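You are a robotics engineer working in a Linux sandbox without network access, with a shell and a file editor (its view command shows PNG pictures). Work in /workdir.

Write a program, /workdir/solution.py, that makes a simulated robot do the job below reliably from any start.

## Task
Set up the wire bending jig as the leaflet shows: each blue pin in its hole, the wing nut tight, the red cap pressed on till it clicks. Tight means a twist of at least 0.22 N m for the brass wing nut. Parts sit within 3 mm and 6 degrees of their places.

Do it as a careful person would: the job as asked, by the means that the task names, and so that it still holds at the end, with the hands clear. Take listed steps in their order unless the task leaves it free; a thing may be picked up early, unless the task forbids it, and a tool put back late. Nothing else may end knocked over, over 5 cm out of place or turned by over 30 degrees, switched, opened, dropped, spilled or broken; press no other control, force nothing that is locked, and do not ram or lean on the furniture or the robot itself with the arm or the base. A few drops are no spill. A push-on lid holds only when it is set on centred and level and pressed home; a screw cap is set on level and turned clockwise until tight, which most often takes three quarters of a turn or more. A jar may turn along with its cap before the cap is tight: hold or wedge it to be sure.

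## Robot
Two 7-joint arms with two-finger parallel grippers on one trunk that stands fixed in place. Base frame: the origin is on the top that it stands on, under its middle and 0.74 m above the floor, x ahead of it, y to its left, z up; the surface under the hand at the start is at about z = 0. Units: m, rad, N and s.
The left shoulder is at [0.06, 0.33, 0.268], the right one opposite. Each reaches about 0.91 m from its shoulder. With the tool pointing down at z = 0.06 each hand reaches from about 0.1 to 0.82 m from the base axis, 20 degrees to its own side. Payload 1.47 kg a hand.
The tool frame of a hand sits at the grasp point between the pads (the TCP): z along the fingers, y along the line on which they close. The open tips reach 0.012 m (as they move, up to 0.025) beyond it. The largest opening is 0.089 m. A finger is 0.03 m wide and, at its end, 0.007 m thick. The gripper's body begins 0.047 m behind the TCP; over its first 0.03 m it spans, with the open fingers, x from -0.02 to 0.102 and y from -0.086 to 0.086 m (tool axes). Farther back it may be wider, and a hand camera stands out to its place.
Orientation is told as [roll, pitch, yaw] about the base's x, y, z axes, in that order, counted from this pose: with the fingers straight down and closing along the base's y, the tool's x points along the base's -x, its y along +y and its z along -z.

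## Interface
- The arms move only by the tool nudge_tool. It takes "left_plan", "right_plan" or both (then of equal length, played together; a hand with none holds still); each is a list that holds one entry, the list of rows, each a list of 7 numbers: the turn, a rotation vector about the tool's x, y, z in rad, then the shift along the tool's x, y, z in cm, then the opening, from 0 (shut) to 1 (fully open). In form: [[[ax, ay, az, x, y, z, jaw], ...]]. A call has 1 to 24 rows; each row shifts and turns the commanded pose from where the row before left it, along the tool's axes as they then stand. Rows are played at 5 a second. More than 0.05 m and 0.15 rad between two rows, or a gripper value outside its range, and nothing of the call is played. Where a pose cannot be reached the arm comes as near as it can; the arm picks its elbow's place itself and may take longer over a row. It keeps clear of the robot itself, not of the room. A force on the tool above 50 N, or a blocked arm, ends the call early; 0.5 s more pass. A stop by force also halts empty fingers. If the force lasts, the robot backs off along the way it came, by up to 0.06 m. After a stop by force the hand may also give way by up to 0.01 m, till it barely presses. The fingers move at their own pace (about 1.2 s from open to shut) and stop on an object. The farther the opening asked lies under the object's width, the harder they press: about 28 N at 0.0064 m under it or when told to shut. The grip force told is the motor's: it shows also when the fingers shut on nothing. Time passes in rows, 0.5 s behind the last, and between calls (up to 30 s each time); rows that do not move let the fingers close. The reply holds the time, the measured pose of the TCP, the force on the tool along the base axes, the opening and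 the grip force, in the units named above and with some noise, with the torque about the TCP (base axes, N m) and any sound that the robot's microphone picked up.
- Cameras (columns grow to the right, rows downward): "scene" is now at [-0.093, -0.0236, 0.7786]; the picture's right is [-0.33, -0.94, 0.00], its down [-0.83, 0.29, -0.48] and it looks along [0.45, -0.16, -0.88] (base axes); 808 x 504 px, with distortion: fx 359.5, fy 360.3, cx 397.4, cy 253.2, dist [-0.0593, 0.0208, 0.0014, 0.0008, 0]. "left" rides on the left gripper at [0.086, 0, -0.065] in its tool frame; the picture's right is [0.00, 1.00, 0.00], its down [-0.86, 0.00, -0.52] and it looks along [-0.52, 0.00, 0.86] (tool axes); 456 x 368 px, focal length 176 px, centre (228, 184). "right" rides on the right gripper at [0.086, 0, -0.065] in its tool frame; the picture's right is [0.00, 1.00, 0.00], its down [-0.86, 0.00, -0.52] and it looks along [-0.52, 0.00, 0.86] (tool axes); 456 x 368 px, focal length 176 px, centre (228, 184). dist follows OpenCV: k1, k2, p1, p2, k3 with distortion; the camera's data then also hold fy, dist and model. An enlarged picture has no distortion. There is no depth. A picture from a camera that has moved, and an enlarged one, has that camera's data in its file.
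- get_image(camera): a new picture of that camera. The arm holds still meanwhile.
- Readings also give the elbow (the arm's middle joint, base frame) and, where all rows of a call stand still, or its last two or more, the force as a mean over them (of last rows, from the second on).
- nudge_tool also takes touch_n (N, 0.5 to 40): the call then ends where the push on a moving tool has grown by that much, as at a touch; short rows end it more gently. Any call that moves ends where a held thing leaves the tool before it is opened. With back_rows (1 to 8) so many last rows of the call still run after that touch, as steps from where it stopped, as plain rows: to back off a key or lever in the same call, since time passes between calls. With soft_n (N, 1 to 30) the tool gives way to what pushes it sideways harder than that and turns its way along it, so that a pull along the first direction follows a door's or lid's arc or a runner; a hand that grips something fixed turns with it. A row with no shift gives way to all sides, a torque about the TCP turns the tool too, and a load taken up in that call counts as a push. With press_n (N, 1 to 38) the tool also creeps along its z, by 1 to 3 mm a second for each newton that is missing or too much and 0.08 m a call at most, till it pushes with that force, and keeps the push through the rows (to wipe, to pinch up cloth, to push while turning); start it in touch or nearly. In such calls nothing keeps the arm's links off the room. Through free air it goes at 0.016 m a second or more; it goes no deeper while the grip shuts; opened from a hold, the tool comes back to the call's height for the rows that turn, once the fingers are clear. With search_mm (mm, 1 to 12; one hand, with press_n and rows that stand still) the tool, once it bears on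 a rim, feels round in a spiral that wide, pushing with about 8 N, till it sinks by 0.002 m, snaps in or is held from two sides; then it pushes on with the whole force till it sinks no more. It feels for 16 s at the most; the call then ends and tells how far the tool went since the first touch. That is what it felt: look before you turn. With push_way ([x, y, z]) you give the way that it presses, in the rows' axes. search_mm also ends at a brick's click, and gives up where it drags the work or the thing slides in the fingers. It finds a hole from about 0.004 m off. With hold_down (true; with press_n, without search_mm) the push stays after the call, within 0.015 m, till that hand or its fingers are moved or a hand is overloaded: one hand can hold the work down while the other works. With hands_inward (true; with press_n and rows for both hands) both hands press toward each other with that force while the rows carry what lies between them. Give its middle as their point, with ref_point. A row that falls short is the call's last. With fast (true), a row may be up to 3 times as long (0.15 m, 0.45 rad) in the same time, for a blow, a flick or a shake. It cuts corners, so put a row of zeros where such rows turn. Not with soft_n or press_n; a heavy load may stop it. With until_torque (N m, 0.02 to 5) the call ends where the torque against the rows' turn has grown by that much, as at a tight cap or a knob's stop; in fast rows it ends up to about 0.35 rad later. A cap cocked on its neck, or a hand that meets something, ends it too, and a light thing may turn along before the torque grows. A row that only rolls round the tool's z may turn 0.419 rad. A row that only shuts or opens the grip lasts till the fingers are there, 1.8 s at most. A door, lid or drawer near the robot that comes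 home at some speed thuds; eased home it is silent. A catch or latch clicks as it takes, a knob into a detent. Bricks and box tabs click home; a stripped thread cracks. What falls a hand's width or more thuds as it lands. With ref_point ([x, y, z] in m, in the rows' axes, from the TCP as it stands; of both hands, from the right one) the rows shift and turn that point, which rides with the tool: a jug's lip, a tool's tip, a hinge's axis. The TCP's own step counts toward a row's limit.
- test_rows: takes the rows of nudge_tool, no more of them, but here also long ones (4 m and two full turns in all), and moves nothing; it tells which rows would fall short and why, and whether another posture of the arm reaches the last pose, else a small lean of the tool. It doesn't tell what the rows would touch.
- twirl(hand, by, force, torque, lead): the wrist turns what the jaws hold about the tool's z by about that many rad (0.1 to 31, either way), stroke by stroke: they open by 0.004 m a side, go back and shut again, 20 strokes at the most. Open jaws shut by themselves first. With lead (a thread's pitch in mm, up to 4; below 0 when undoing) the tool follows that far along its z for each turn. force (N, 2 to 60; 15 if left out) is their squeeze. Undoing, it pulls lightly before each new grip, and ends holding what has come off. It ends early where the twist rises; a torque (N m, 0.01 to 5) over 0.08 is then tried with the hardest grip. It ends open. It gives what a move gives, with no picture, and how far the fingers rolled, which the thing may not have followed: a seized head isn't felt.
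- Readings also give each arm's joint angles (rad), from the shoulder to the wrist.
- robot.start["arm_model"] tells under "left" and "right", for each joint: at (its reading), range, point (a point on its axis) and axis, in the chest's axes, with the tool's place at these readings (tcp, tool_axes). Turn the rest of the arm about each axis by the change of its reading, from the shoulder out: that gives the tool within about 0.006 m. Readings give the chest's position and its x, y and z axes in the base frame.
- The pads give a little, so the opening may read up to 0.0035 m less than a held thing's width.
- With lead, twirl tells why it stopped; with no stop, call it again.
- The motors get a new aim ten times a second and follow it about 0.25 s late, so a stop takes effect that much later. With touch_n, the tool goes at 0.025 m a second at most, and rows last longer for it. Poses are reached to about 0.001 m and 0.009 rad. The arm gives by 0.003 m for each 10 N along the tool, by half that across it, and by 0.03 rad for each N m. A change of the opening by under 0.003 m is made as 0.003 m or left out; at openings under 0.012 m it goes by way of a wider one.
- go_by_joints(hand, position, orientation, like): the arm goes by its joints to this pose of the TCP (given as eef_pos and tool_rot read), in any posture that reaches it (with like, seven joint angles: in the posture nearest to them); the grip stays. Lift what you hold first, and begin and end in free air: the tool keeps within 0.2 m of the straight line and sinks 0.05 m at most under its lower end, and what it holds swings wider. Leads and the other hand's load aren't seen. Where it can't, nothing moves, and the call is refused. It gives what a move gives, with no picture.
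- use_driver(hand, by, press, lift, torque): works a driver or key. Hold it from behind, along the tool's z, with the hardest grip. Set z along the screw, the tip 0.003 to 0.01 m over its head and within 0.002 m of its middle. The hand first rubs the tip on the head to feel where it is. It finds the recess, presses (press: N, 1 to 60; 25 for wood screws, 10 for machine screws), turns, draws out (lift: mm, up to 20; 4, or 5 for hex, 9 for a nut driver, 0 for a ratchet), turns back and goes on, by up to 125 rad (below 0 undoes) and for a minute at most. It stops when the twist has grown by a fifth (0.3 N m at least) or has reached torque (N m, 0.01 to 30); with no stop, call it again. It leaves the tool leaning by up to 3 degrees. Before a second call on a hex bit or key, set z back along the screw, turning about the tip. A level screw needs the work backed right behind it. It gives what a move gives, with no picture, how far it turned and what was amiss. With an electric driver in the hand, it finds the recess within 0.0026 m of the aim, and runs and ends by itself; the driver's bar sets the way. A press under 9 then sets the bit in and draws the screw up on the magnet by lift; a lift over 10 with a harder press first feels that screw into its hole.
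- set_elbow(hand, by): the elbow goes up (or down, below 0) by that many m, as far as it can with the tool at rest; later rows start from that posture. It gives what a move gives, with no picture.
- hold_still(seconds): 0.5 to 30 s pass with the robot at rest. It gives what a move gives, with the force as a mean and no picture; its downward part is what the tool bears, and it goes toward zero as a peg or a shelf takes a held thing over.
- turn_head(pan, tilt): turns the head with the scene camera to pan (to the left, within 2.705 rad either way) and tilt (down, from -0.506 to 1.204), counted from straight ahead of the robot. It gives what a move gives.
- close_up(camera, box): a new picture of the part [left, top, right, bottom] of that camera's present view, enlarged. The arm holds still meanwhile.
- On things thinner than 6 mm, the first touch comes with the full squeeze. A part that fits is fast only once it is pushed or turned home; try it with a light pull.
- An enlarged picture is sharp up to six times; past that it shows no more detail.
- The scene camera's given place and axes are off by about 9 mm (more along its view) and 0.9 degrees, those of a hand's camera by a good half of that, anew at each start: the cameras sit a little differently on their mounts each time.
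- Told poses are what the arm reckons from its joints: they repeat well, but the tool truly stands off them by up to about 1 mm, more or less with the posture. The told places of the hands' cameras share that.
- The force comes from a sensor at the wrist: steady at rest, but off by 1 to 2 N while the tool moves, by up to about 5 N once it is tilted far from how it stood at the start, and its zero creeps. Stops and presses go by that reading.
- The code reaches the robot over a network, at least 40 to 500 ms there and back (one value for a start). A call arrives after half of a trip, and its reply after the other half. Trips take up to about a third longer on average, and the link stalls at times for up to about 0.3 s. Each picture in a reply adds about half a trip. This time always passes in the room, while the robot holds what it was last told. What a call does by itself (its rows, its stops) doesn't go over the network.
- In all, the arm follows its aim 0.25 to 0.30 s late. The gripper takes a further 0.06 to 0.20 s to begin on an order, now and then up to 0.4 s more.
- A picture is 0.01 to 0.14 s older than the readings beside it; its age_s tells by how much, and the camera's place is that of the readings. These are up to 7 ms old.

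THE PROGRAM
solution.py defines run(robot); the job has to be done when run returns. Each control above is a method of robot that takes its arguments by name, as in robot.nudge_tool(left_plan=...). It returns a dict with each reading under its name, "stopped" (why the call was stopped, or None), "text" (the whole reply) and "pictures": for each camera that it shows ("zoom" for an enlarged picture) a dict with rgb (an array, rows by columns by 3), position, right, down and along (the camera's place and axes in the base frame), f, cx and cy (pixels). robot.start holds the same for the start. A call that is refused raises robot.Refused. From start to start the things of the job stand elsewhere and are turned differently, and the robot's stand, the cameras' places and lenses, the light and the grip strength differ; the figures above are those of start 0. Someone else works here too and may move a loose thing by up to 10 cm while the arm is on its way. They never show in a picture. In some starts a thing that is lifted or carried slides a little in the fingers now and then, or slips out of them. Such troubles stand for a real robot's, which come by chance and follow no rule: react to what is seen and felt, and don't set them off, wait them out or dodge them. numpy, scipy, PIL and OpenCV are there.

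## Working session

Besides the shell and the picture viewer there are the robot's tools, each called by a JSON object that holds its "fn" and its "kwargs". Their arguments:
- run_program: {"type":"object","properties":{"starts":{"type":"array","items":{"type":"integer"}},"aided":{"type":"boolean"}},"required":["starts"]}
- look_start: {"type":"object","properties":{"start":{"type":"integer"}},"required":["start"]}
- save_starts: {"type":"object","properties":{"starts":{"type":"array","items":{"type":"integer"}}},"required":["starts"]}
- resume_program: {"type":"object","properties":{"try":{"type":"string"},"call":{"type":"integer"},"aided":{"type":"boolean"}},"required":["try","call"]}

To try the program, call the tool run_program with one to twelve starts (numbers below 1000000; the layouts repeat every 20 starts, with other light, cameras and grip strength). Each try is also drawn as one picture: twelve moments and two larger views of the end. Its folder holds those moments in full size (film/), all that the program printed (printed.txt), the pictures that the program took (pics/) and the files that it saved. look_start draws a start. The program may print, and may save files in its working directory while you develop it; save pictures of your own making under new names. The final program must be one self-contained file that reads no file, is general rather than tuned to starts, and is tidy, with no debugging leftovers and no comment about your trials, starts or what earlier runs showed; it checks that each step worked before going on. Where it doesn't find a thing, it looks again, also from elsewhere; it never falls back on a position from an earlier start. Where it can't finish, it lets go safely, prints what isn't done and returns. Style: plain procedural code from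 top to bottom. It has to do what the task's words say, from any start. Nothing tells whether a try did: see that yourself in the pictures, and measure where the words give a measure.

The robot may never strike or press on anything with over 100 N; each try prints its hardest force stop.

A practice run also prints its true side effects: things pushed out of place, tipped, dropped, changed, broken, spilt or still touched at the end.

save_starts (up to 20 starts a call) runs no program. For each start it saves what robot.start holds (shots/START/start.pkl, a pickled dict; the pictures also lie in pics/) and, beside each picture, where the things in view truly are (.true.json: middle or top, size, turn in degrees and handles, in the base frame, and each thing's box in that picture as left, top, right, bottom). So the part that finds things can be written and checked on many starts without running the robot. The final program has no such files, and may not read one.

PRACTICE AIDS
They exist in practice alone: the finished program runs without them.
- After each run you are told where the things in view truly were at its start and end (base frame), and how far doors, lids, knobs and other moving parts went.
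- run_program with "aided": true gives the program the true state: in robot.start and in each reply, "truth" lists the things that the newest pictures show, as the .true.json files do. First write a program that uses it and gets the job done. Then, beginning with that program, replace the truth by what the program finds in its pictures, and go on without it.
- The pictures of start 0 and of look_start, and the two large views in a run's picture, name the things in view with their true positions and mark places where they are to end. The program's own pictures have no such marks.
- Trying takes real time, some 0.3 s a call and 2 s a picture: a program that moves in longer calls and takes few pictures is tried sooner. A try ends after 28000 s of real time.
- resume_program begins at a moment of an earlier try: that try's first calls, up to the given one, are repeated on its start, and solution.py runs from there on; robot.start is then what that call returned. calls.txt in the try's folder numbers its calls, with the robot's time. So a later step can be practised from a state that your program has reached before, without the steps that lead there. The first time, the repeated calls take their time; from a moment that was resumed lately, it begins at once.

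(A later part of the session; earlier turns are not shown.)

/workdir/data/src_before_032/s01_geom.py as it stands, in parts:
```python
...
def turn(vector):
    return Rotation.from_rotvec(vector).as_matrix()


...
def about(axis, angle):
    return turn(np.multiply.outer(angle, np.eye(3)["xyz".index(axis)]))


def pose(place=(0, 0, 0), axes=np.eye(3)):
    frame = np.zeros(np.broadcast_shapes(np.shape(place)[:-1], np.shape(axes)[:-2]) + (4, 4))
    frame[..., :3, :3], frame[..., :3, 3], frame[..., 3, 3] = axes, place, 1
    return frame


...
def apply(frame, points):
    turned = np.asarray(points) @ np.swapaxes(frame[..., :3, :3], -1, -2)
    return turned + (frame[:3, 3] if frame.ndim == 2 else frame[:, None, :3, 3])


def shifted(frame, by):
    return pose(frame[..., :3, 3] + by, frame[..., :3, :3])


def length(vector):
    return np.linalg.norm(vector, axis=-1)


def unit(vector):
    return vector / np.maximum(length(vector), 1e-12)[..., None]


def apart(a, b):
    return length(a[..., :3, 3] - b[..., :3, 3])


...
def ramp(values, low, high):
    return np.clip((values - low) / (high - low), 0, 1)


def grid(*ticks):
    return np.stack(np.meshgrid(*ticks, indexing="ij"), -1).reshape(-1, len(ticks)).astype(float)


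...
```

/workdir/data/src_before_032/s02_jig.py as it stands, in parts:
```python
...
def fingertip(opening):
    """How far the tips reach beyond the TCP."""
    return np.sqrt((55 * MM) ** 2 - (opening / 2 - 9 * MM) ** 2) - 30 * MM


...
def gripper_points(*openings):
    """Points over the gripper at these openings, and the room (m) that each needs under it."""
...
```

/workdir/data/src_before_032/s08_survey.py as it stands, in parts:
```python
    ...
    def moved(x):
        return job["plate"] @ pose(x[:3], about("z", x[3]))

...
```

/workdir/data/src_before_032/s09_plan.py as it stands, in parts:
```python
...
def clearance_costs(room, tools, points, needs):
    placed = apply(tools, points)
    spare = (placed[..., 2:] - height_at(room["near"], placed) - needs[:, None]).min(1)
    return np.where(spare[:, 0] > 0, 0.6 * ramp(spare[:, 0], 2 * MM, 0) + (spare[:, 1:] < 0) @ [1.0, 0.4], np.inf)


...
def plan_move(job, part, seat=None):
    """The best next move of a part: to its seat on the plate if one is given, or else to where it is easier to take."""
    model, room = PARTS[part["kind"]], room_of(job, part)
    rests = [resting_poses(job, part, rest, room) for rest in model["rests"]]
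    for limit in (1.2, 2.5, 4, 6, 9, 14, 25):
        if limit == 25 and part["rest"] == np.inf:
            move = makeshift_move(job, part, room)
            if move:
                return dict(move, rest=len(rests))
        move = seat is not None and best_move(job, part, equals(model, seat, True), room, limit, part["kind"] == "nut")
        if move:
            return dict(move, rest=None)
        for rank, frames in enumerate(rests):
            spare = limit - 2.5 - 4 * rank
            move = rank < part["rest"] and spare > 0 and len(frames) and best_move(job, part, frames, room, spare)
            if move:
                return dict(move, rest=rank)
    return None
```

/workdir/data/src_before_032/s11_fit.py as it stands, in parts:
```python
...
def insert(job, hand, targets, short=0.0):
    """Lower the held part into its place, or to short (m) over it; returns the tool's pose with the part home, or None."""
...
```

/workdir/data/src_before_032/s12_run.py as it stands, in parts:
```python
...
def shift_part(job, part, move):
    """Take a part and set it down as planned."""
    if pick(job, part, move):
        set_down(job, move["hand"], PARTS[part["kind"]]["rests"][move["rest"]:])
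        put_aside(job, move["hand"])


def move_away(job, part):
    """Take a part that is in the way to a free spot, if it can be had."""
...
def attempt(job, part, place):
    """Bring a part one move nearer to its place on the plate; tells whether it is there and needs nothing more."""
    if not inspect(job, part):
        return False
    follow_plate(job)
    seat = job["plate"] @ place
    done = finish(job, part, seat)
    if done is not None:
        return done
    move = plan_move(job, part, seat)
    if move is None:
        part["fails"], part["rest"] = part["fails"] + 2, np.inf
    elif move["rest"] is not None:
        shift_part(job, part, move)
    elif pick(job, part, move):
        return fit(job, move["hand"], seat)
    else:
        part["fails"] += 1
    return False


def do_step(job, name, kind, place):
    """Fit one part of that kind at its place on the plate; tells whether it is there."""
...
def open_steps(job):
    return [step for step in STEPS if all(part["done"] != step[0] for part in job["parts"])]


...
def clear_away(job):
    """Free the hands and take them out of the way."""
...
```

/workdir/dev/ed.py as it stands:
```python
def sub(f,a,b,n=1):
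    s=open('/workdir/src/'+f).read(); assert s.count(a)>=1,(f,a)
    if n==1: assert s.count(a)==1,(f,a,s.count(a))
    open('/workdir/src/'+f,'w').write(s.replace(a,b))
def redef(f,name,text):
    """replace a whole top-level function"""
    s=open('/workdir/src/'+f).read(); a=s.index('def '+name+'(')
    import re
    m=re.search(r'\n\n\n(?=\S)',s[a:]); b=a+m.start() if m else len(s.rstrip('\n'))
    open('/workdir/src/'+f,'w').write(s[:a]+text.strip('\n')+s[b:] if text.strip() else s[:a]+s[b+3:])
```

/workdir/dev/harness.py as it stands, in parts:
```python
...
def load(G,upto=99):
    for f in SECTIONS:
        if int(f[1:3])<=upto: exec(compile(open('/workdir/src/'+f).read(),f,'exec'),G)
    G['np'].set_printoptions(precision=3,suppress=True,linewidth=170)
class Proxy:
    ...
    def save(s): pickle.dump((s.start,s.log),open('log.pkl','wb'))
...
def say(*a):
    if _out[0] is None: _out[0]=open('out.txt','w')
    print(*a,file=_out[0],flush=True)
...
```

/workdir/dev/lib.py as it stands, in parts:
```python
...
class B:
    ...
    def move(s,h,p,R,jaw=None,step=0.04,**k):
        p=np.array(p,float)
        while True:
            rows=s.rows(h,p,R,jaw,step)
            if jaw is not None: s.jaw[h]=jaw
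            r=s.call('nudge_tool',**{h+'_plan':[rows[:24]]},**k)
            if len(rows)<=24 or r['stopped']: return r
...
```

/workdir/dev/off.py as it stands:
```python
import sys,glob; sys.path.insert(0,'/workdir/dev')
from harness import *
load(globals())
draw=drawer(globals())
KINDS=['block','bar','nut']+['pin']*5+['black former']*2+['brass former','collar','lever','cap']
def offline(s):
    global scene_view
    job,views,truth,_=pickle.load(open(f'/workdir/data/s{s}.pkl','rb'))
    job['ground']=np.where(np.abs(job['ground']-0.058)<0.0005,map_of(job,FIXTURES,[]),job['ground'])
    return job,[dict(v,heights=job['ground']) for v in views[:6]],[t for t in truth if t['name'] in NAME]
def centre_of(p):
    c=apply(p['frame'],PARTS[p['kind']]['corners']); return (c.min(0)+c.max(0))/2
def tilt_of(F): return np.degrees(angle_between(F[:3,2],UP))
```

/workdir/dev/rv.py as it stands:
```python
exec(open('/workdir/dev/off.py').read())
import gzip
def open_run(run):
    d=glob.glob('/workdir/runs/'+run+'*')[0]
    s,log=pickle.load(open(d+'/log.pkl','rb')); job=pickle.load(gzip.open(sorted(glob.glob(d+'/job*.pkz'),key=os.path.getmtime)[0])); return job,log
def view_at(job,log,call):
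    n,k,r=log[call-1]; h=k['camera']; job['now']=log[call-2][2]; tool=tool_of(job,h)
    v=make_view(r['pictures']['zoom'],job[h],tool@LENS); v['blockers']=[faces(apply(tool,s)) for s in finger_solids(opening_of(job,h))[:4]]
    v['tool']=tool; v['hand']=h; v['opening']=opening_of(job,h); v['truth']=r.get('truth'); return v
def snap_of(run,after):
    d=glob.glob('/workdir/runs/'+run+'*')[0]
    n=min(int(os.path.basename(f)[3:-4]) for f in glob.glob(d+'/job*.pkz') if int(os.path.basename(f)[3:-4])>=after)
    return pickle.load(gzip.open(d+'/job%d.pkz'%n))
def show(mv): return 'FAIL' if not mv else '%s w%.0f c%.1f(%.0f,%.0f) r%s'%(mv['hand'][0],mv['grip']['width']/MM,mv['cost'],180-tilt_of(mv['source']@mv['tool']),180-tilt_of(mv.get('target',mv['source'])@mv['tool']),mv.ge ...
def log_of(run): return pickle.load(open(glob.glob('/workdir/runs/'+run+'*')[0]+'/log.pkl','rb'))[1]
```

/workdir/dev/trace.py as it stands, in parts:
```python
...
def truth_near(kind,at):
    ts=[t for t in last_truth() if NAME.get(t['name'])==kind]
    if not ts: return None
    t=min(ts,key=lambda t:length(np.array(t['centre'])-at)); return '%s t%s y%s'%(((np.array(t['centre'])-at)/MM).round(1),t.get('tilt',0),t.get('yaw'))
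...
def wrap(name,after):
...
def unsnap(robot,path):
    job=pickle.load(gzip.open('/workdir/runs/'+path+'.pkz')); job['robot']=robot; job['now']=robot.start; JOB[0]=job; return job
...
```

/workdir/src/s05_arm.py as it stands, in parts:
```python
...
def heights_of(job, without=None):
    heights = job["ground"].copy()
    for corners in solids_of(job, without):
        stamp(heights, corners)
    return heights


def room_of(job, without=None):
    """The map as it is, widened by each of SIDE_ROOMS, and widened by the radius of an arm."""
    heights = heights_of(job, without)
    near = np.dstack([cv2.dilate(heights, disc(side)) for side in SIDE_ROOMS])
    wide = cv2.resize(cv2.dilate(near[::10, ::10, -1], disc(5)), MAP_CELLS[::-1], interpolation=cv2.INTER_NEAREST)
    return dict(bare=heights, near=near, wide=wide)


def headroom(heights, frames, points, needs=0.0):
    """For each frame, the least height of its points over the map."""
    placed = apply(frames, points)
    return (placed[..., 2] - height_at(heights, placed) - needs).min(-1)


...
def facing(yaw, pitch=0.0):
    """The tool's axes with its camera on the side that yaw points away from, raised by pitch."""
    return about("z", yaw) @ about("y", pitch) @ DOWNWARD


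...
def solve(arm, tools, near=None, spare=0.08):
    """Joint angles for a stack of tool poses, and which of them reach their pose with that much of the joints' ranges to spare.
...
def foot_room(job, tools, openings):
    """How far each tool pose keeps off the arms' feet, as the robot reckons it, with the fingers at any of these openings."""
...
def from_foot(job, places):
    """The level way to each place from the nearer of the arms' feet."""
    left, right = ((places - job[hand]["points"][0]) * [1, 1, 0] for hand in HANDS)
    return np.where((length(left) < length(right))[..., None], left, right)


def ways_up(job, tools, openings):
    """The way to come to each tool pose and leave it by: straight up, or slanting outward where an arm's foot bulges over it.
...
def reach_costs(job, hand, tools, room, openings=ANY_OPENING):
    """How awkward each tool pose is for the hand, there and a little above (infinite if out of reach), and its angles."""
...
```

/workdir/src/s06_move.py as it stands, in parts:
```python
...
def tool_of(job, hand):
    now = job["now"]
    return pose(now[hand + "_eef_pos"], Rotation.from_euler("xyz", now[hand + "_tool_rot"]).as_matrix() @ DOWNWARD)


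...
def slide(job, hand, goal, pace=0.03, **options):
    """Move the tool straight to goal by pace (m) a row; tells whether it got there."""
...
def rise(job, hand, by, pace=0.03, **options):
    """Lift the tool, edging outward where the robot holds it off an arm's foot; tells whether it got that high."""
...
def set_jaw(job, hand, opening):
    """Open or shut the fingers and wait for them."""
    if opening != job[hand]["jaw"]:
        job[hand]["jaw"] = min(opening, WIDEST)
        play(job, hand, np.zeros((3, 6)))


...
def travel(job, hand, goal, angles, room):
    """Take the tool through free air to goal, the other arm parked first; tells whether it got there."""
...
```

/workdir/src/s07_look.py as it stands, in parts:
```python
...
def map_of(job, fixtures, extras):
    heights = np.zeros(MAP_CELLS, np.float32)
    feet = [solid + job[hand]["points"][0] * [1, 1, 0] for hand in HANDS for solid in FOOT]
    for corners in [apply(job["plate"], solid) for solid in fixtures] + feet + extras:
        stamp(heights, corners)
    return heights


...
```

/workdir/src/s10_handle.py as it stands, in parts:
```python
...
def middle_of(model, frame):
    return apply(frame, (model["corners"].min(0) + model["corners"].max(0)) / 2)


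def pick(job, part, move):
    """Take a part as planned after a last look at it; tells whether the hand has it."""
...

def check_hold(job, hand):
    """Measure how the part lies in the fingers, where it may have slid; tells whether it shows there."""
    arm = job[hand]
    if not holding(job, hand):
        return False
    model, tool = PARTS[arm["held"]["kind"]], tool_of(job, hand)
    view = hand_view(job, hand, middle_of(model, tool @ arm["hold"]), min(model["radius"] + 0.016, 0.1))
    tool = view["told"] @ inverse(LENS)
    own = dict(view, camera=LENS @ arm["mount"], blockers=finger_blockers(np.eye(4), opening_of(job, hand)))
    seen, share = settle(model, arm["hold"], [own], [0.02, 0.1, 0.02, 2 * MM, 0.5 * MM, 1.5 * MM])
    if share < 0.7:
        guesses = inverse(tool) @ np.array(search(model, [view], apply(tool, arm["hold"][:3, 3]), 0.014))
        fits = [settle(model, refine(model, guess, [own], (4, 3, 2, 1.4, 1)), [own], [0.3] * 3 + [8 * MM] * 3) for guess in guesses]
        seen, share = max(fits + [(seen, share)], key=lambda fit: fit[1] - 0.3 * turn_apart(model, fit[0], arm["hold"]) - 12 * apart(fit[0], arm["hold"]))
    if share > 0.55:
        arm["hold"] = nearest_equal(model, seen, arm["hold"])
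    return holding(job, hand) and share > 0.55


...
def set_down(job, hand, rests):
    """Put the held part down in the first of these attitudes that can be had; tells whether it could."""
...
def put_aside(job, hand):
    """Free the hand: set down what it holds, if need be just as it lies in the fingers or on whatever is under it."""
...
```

```bash
cd /workdir; cat > /tmp/e.py <<'EOF'
exec(open('/workdir/dev/ed.py').read())
sub('s09_plan.py','''                return dict(move, rest=len(rests))''','''                return dict(move, rest=len(rests), cost=move["cost"] + 7)''')
s=open('/workdir/src/s09_plan.py').read()
s+='''

def pushers(model, frame, way):
    """Tool poses in which the shut fingertips stand just behind a part that is to go that way, and how far off its middle each would touch it."""
    middle, side = middle_of(model, frame), np.cross(UP, way)
    behind = middle + way * (((apply(frame, model["corners"]) - middle) @ way).min() - 21 * MM)
    tips = behind + grid(np.arange(-16, 17, 2), np.arange(-8, 17, 1.5)) * MM @ np.array([side, UP])
    tools, misses = [], []
    for spin, lean in grid(np.arange(4), np.radians(np.arange(-50, 51, 10))):
        axes = turn(lean * way) @ facing(np.arctan2(way[1], way[0]) + spin * np.pi / 2)
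        beside, beyond = np.abs((behind - tips) @ np.cross(way, axes[:, 2])), (behind - tips) @ axes[:, 2]
        tools.append(pose(tips - fingertip(0.0) * axes[:, 2], axes))
        misses.append(np.hypot((beside - (12 if spin % 2 else 4) * MM).clip(0), (beyond + 3 * MM).clip(0)) + 0.1 * beside)
    return np.concatenate(tools), np.concatenate(misses)


def plan_push(job, part):
    """The best way to push a part away from an arm's foot, where the fingers can't get round it; or None."""
    model, frame, room, best = PARTS[part["kind"]], part["frame"], room_of(job, part), None
    points, needs = gripper_points(0.0)
    tips, floor = points[:, 2] > fingertip(0.0) - 0.02, min(headroom(room["bare"], frame, model["skin"]), 0) - 3 * MM
    for way in about("z", np.arange(8) * np.pi / 4) @ job["plate"][:3, 0]:
        steps = np.arange(0, 0.13, 0.01)[:, None] * way
        free = np.minimum.accumulate(headroom(room["bare"], shifted(frame, steps), model["skin"]) > floor)
        rooms = length(from_foot(job, frame[:3, 3] + steps[free])).clip(max=0.15)
        if rooms.max() < rooms[0] + 0.015:
            continue
        steps = steps[:rooms.argmax() + 2]
        tools, costs = pushers(model, frame, way)
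        tools, costs = tools[costs < 9 * MM], 500 * costs[costs < 9 * MM] + 60 * (0.15 - rooms.max())
        for step in steps:
            fine = foot_room(job, shifted(tools, step), [0.0]) > 0.008
            fine[fine] = headroom(room["near"][..., 0], shifted(tools[fine], step), points[tips], needs[tips]) > 0
            tools, costs = tools[fine], costs[fine]
        tools, costs = tools[np.argsort(costs)[:500]], np.sort(costs)[:500]
        costs += clearance_costs(room_of(job), tools, points, needs) + np.max([clearance_costs(room, shifted(tools, step), points, needs) for step in steps], axis=0)
        for hand in HANDS if len(tools) else ():
            totals = costs + sum(reach_costs(job, hand, shifted(tools, step), room, [0.0])[0] for step in steps[[0, -1]]) / 2
            if totals.min() < (best["cost"] if best else np.inf):
                best = dict(cost=totals.min(), hand=hand, tool=tools[totals.argmin()], step=steps[-1])
    return best
'''
open('/workdir/src/s09_plan.py','w').write(s)
EOF
python /tmp/e.py; cat > dev/t63.py <<'EOF'
exec(open('/workdir/dev/rv.py').read())
for f in sorted(glob.glob('/workdir/data/case_*.pkz')):
    job,k,V=pickle.load(gzip.open(f)); p=job['parts'][k]; t=time.time()
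    if length(from_foot(job,p['frame'][:3,3]))>0.135: continue
    b=plan_push(job,p)
    if not b: print(f[-22:],p['kind'],'FAIL'); continue
    T=b['tool']; w,r=ways_up(job,T[None],[0.0]); tip=apply(T,[0,0,fingertip(0.0)])
    print(f[-22:],p['kind'],p['frame'][:3,3],b['hand'],'cost %.1f'%b['cost'],'step',b['step'],'z',T[:3,2].round(2),'x',T[:3,0].round(1),'tip-mid',((tip-middle_of(PARTS[p['kind']],p['frame']))/MM).round(),'room %.1f slant %.2f'%(r[0]/MM,length(w[0,:2])),'%.0fs'%(time.time()-t))
EOF
python dev/t63.py
```

```text
se_024_start48_102.pkz block [0.15  0.409 0.009] left cost 1.1 step [-0.078  0.078  0.   ] z [-0.46 -0.45 -0.77] x [ 0.7 -0.7 -0. ] tip-mid [ 27. -36.  -1.] room 46.6 slant 0.00 4s
ase_030_start62_78.pkz block [0.119 0.232 0.021] left cost 3.0 step [-0.064 -0.064  0.   ] z [-0.35  0.35 -0.87] x [-0.7 -0.7  0. ] tip-mid [22. 28. -2.] room 18.3 slant 0.00 2s
ase_030_start66_95.pkz bar [ 0.166 -0.317  0.013] right cost 11.1 step [ 0.035 -0.035  0.   ] z [-0.46 -0.45 -0.77] x [ 0.7 -0.7 -0. ] tip-mid [-36.  36.  -1.] room 8.3 slant 0.45 1s
se_030_start74_538.pkz black former [0.151 0.378 0.015] left cost 7.7 step [-0.    0.09  0.  ] z [-0.64 -0.   -0.77] x [ 0. -1. -0.] tip-mid [  2. -36.   3.] room 9.5 slant 0.20 1s
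se_030_start74_714.pkz black former FAIL
se_030_start75_123.pkz bar [ 0.157 -0.344  0.013] right cost 3.5 step [ 0.   -0.11  0.  ] z [-0.64 -0.   -0.77] x [-0.  1. -0.] tip-mid [-6. 50. -1.] room 15.3 slant 0.20 2s
se_030_start81_164.pkz nut FAIL
se_030_start81_234.pkz nut FAIL
```

```bash
cd /workdir; cat > dev/t64.py <<'EOF'
exec(open('/workdir/dev/rv.py').read())
for f in sys.argv[1:]:
    job,k,V=pickle.load(gzip.open('/workdir/data/case_%s.pkz'%f)); part=job['parts'][k]
    model, frame, room, best = PARTS[part["kind"]], part["frame"], room_of(job, part), None
    points, needs = gripper_points(0.0)
    tips, floor = points[:, 2] > fingertip(0.0) - 0.02, min(headroom(room["bare"], frame, model["skin"]), 0) - 3 * MM
    print(f,floor,[(q['kind'],q['frame'][:3,3]) for q in job['parts'] if q['frame'] is not None and apart(q['frame'],frame)<0.15])
    for way in about("z", np.arange(8) * np.pi / 4) @ job["plate"][:3, 0]:
        steps = np.arange(0, 0.13, 0.01)[:, None] * way
        free = np.minimum.accumulate(headroom(room["bare"], shifted(frame, steps), model["skin"]) > floor)
        rooms = length(from_foot(job, frame[:3, 3] + steps[free])).clip(max=0.15)
        if rooms.max() < rooms[0] + 0.015: continue
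        steps = steps[:rooms.argmax() + 2]
        tools, costs = pushers(model, frame, way)
        fr=np.min([foot_room(job, shifted(tools, step), [0.0]) for step in steps],0); hr=np.min([headroom(room["near"][..., 0], shifted(tools, step), points, needs) for step in steps],0)
        ok=(fr>0.008)&(hr>0); o=np.flatnonzero(ok); o=o[np.argsort(costs[o])][:300]
        print(way.round(1),rooms.max(),ok.sum(),(costs[o][:8]/MM).round(1))
        for h in HANDS:
            if len(o):
                rc=np.array([reach_costs(job,h,shifted(tools[o],s),room,[0.0])[0] for s in steps[[0,-1]]]); g=np.isfinite(rc.sum(0)); print('  ',h,np.isfinite(rc).sum(1),(costs[o][g][:5]/MM).round(1),tools[o][g][:1,:3,2])
EOF
python dev/t64.py 030_start81_164 030_start81_234 030_start74_714
```

```text
030_start81_164 -0.003 [('nut', array([ 0.152, -0.366,  0.01 ])), ('cap', array([ 0.29 , -0.387,  0.022]))]
[-0.  1.  0.] 0.12418509781082647 179 [ 9.9  9.9 11.1 11.1 11.2 11.2 12.2 12.2]
   left [  0 179] [] []
   right [160 160] [ 9.9  9.9 11.1 11.1 11.2] [[-0.643 -0.    -0.766]]
[-0.7 -0.7  0. ] 0.12124558914265855 236 [12.3 12.3 12.5 12.5 13.2 13.2 13.6 13.6]
   left [0 0] [] []
   right [215 215] [12.3 12.3 12.5 12.5 13.2] [[-0.542  0.541 -0.643]]
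[ 0. -1.  0.] 0.15 241 [ 9.9  9.9 11.1 11.1 11.2 11.2 12.2 12.2]
   left [169   0] [] []
   right [222 222] [ 9.9  9.9 11.1 11.1 11.2] [[-0.643 -0.    -0.766]]
030_start81_234 -0.003 [('nut', array([ 0.141, -0.358,  0.008]))]
[-0.  1.  0.] 0.12206625365305164 52 [16.2 16.2 17.2 17.2 17.6 17.6 18.3 18.3]
   left [ 0 52] [] []
   right [50 50] [16.2 16.2 17.2 17.2 17.6] [[-0.643 -0.    -0.766]]
[ 0. -1.  0.] 0.15 54 [16.2 16.2 17.2 17.2 17.6 17.6 18.3 18.3]
   left [54  0] [] []
   right [52 52] [16.2 16.2 17.2 17.2 17.6] [[-0.643 -0.    -0.766]]
030_start74_714 -0.003 [('black former', array([0.137, 0.37 , 0.008]))]
[-0.  1.  0.] 0.15 14 [21.6 21.6 22.6 22.6 23.3 23.3 23.6 23.6]
   left [14 14] [21.6 21.6 22.6 22.6 23.3] [[-0.643 -0.001 -0.766]]
   right [10  0] [] []
[-0.7  0.7  0. ] 0.125022350453862 58 [17.2 17.2 18.3 18.3 18.5 18.5 19.1 19.5]
   left [47 47] [17.2 17.2 18.3 18.3 18.5] [[-0.454 -0.455 -0.766]]
   right [0 0] [] []
```

```bash
cd /workdir; cat > /tmp/e.py <<'EOF'
exec(open('/workdir/dev/ed.py').read())
redef('s09_plan.py','plan_push','''def plan_push(job, part):
    """The best way to push a part away from an arm's foot, where the fingers can't get round it; or None."""
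    model, frame, room, best = PARTS[part["kind"]], part["frame"], room_of(job, part), None
    heights, points = heights_of(job), gripper_points(0.0)[0]
    tips, floor = points[points[:, 2] > fingertip(0.0) - 0.025], min(headroom(room["bare"], frame, model["skin"]), 0) - 3 * MM
    for way in about("z", np.arange(8) * np.pi / 4) @ job["plate"][:3, 0]:
        steps = np.arange(0, 0.13, 0.01)[:, None] * way
        free = np.minimum.accumulate(headroom(room["bare"], shifted(frame, steps), model["skin"]) > floor)
        rooms = length(from_foot(job, frame[:3, 3] + steps[free])).clip(max=0.15)
        if rooms.max() < rooms[0] + 0.015:
            continue
        steps = steps[:rooms.argmax() + 2]
        tools, misses = pushers(model, frame, way)
        for step in steps:
            fine = (misses < 13 * MM) & (foot_room(job, shifted(tools, step), [0.0]) > 0.008)
            fine[fine] = headroom(room["bare"], shifted(tools[fine], step), tips) > MM
            tools, misses = tools[fine], misses[fine]
        tools, misses = tools[np.argsort(misses)[:500]], np.sort(misses)[:500]
        spare = np.min([headroom(heights, tools, points)] + [headroom(room["bare"], shifted(tools, step), points) for step in steps], axis=0)
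        costs = np.where(spare > MM, 700 * misses + ramp(spare, 4 * MM, MM) + 60 * (0.15 - rooms.max()), np.inf)
        for hand in HANDS if len(tools) else ():
            totals = costs + sum(reach_costs(job, hand, shifted(tools, step), room, [0.0])[0] for step in steps[[0, -1]]) / 2
            if totals.min() < (best["cost"] if best else np.inf):
                best = dict(cost=totals.min(), hand=hand, tool=tools[totals.argmin()], step=steps[-1])
    return best
''')
sub('s09_plan.py','''np.radians(np.arange(-50, 51, 10))):
        axes = turn''','''np.radians(np.arange(-54, 55, 9))):
        axes = turn''')
sub('s09_plan.py','''grid(np.arange(-16, 17, 2), np.arange(-8, 17, 1.5))''','''grid(np.arange(-16, 17, 1), np.arange(-8, 17, 1))''')
EOF
python /tmp/e.py; sed -i "s/'room %.1f slant/'miss %.1f'%(lambda t,m:m[(apart(t,T)+np.abs(t-T).sum((1,2))).argmin()]\/MM)(*pushers(PARTS[p['kind']],p['frame'],unit(b['step']))),'room %.1f slant/" dev/t63.py; python dev/t63.py
```

```text
se_024_start48_102.pkz block [0.15  0.409 0.009] left cost 0.5 step [-0.078  0.078  0.   ] z [-0.42 -0.42 -0.81] x [ 0.7 -0.7 -0. ] tip-mid [ 29. -34.  -1.] miss 0.3 room 46.2 slant 0.00 4s
ase_030_start62_78.pkz block [0.119 0.232 0.021] left cost 1.3 step [-0.064 -0.064  0.   ] z [-0.42  0.42 -0.81] x [ 0.7  0.7 -0. ] tip-mid [22. 28. -3.] miss 0.1 room 26.0 slant 0.00 2s
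ase_030_start66_95.pkz bar [ 0.166 -0.317  0.013] right cost 7.0 step [-0.   -0.12  0.  ] z [-0.71  0.   -0.71] x [-0.7  0.   0.7] tip-mid [-9. 50.  9.] miss 4.4 room 28.1 slant 0.00 3s
se_030_start74_538.pkz black former [0.151 0.378 0.015] left cost 7.2 step [-0.    0.09  0.  ] z [-0.71 -0.   -0.71] x [ 0. -1. -0.] tip-mid [ -1. -36.   1.] miss 3.1 room 8.1 slant 0.20 2s
se_030_start74_714.pkz black former FAIL
se_030_start75_123.pkz bar [ 0.157 -0.344  0.013] right cost 3.1 step [ 0.   -0.11  0.  ] z [-0.71 -0.   -0.71] x [-0.  1. -0.] tip-mid [-5. 50.  0.] miss 0.4 room 16.2 slant 0.20 4s
se_030_start81_164.pkz nut [ 0.152 -0.366  0.01 ] right cost 10.1 step [ 0.  -0.1  0. ] z [-0.71 -0.   -0.71] x [-0.  1. -0.] tip-mid [ 3. 32.  6.] miss 9.6 room 11.3 slant 0.20 1s
se_030_start81_234.pkz nut FAIL
```

```bash
cd /workdir; cat > /tmp/e.py <<'EOF'
exec(open('/workdir/dev/ed.py').read())
s=open('/workdir/src/s10_handle.py').read()
s=s.replace('''def check_hold(job, hand):''','''def push_clear(job, part):
    """Push a part that lies by an arm's foot into the open with the shut fingertips; tells whether it was moved."""
    push = plan_push(job, part) if length(from_foot(job, part["frame"][:3, 3])) < 0.135 else None
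    if push is None:
        return False
    hand, start = push["hand"], push["tool"]
    hover = shifted(start, 0.05 * ways_up(job, start[None], [0.0])[0][0])
    set_jaw(job, hand, 0.0)
    if not travel(job, hand, hover, solve(job[hand], hover[None])[0][0], room_of(job)):
        return False
    slide(job, hand, start, 0.005, touch_n=6)
    if apart(tool_of(job, hand), start) < 4 * MM:
        slide(job, hand, shifted(start, push["step"]), 0.005, touch_n=6)
    way = unit(push["step"])
    gone = max((tool_of(job, hand) - start)[:3, 3] @ way - 5 * MM, 0.0)
    part["frame"] = shifted(part["frame"], gone * way)
    slide(job, hand, shifted(job[hand]["aim"], -3 * MM * way), touch_n=6)
    rise(job, hand, 0.06, 0.01)
    if gone == 0:
        job["refused"].append((hand, start))
    return gone > 0


def check_hold(job, hand):''')
open('/workdir/src/s10_handle.py','w').write(s)
sub('s12_run.py','''    if move is None:
        part["fails"], part["rest"] = part["fails"] + 2, np.inf''','''    if (move is None or move["cost"] > 14 or part["fails"] > 1) and push_clear(job, part):
        part["fails"], part["rest"] = 0, np.inf
    elif move is None:
        part["fails"], part["rest"] = part["fails"] + 2, np.inf''')
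sub('s12_run.py','''    if pick(job, part, move):
        set_down(job, move["hand"], PARTS[part["kind"]]["rests"][move["rest"]:])
        put_aside(job, move["hand"])
''','''    if pick(job, part, move):
        set_down(job, move["hand"], PARTS[part["kind"]]["rests"][move["rest"]:])
        put_aside(job, move["hand"])
    else:
        part["fails"] += 1
''')
EOF
python /tmp/e.py; cat >> dev/trace.py <<'EOF'
wrap('push_clear',lambda r,job,p:'%s to %s truth %s'%(r,p['frame'][:3,3].round(3),truth_near(p['kind'],p['frame'][:3,3])) if r else None)
wrap('plan_push',lambda r,job,p:r and '%s cost %.1f step %s'%(r['hand'],r['cost'],r['step']))
EOF
ls runs/030_start81/job* runs/030_start74/job5*; grep -n "snap" runs/030_start81/out.txt | head -4
cat > dev/mkres.py <<'EOF'
import sys
open('/workdir/solution.py','w').write('''import sys,traceback; sys.path.insert(0,'/workdir/dev')
from harness import *
load(globals())
exec(open('/workdir/dev/trace.py').read())
def run(robot):
    robot=Proxy(robot)
    try:
        job=unsnap(robot,%r); job['ground']=np.maximum(job['ground'],map_of(job,[],[]))
        for step in open_steps(job)[:%d]: do_step(job,*step)
        clear_away(job)
    except Exception:
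        say('CRASH',traceback.format_exc()[-900:])
    finally:
        robot.save()
'''%(sys.argv[1],int(sys.argv[2])))
EOF
```

```text
runs/030_start74/job501.pkz
runs/030_start74/job532.pkz
runs/030_start74/job57.pkz
runs/030_start81/job1047.pkz
runs/030_start81/job1075.pkz
runs/030_start81/job1101.pkz
runs/030_start81/job158.pkz
runs/030_start81/job524.pkz
runs/030_start81/job60.pkz
runs/030_start81/job621.pkz
runs/030_start81/job649.pkz
runs/030_start81/job737.pkz
runs/030_start81/job866.pkz
runs/030_start81/job901.pkz
runs/030_start81/job932.pkz
runs/030_start81/job95.pkz
runs/030_start81/job960.pkz
1:#60 snap
18:#95 snap
50:#158 snap
154:#524 snap
```

```bash
cd /workdir; ls runs | tail -5; wc -l src/*.py; cat dev/mkres.py; cat dev/sol_dev.py
```

```text
030_start77
030_start81
031_start0
031_start1
031_start2
   155 src/s01_geom.py
   149 src/s02_jig.py
   231 src/s03_pic.py
   158 src/s04_search.py
   220 src/s05_arm.py
   160 src/s06_move.py
   162 src/s07_look.py
   180 src/s08_survey.py
   290 src/s09_plan.py
   163 src/s10_handle.py
   178 src/s11_fit.py
   130 src/s12_run.py
  2176 total
import sys
open('/workdir/solution.py','w').write('''import sys,traceback; sys.path.insert(0,'/workdir/dev')
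from harness import *
load(globals())
exec(open('/workdir/dev/trace.py').read())
def run(robot):
    robot=Proxy(robot)
    try:
        job=unsnap(robot,%r); job['ground']=np.maximum(job['ground'],map_of(job,[],[]))
        for step in open_steps(job)[:%d]: do_step(job,*step)
        clear_away(job)
    except Exception:
        say('CRASH',traceback.format_exc()[-900:])
    finally:
        robot.save()
'''%(sys.argv[1],int(sys.argv[2])))
import sys,traceback; sys.path.insert(0,'/workdir/dev')
from harness import *
load(globals())
exec(open('/workdir/dev/trace.py').read())
_run=run
def run(robot):
    robot=Proxy(robot)
    try:
        _run(robot); verdict(JOB[0])
    except Exception:
        say('CRASH',traceback.format_exc()[-900:])
    finally:
        robot.save()
```

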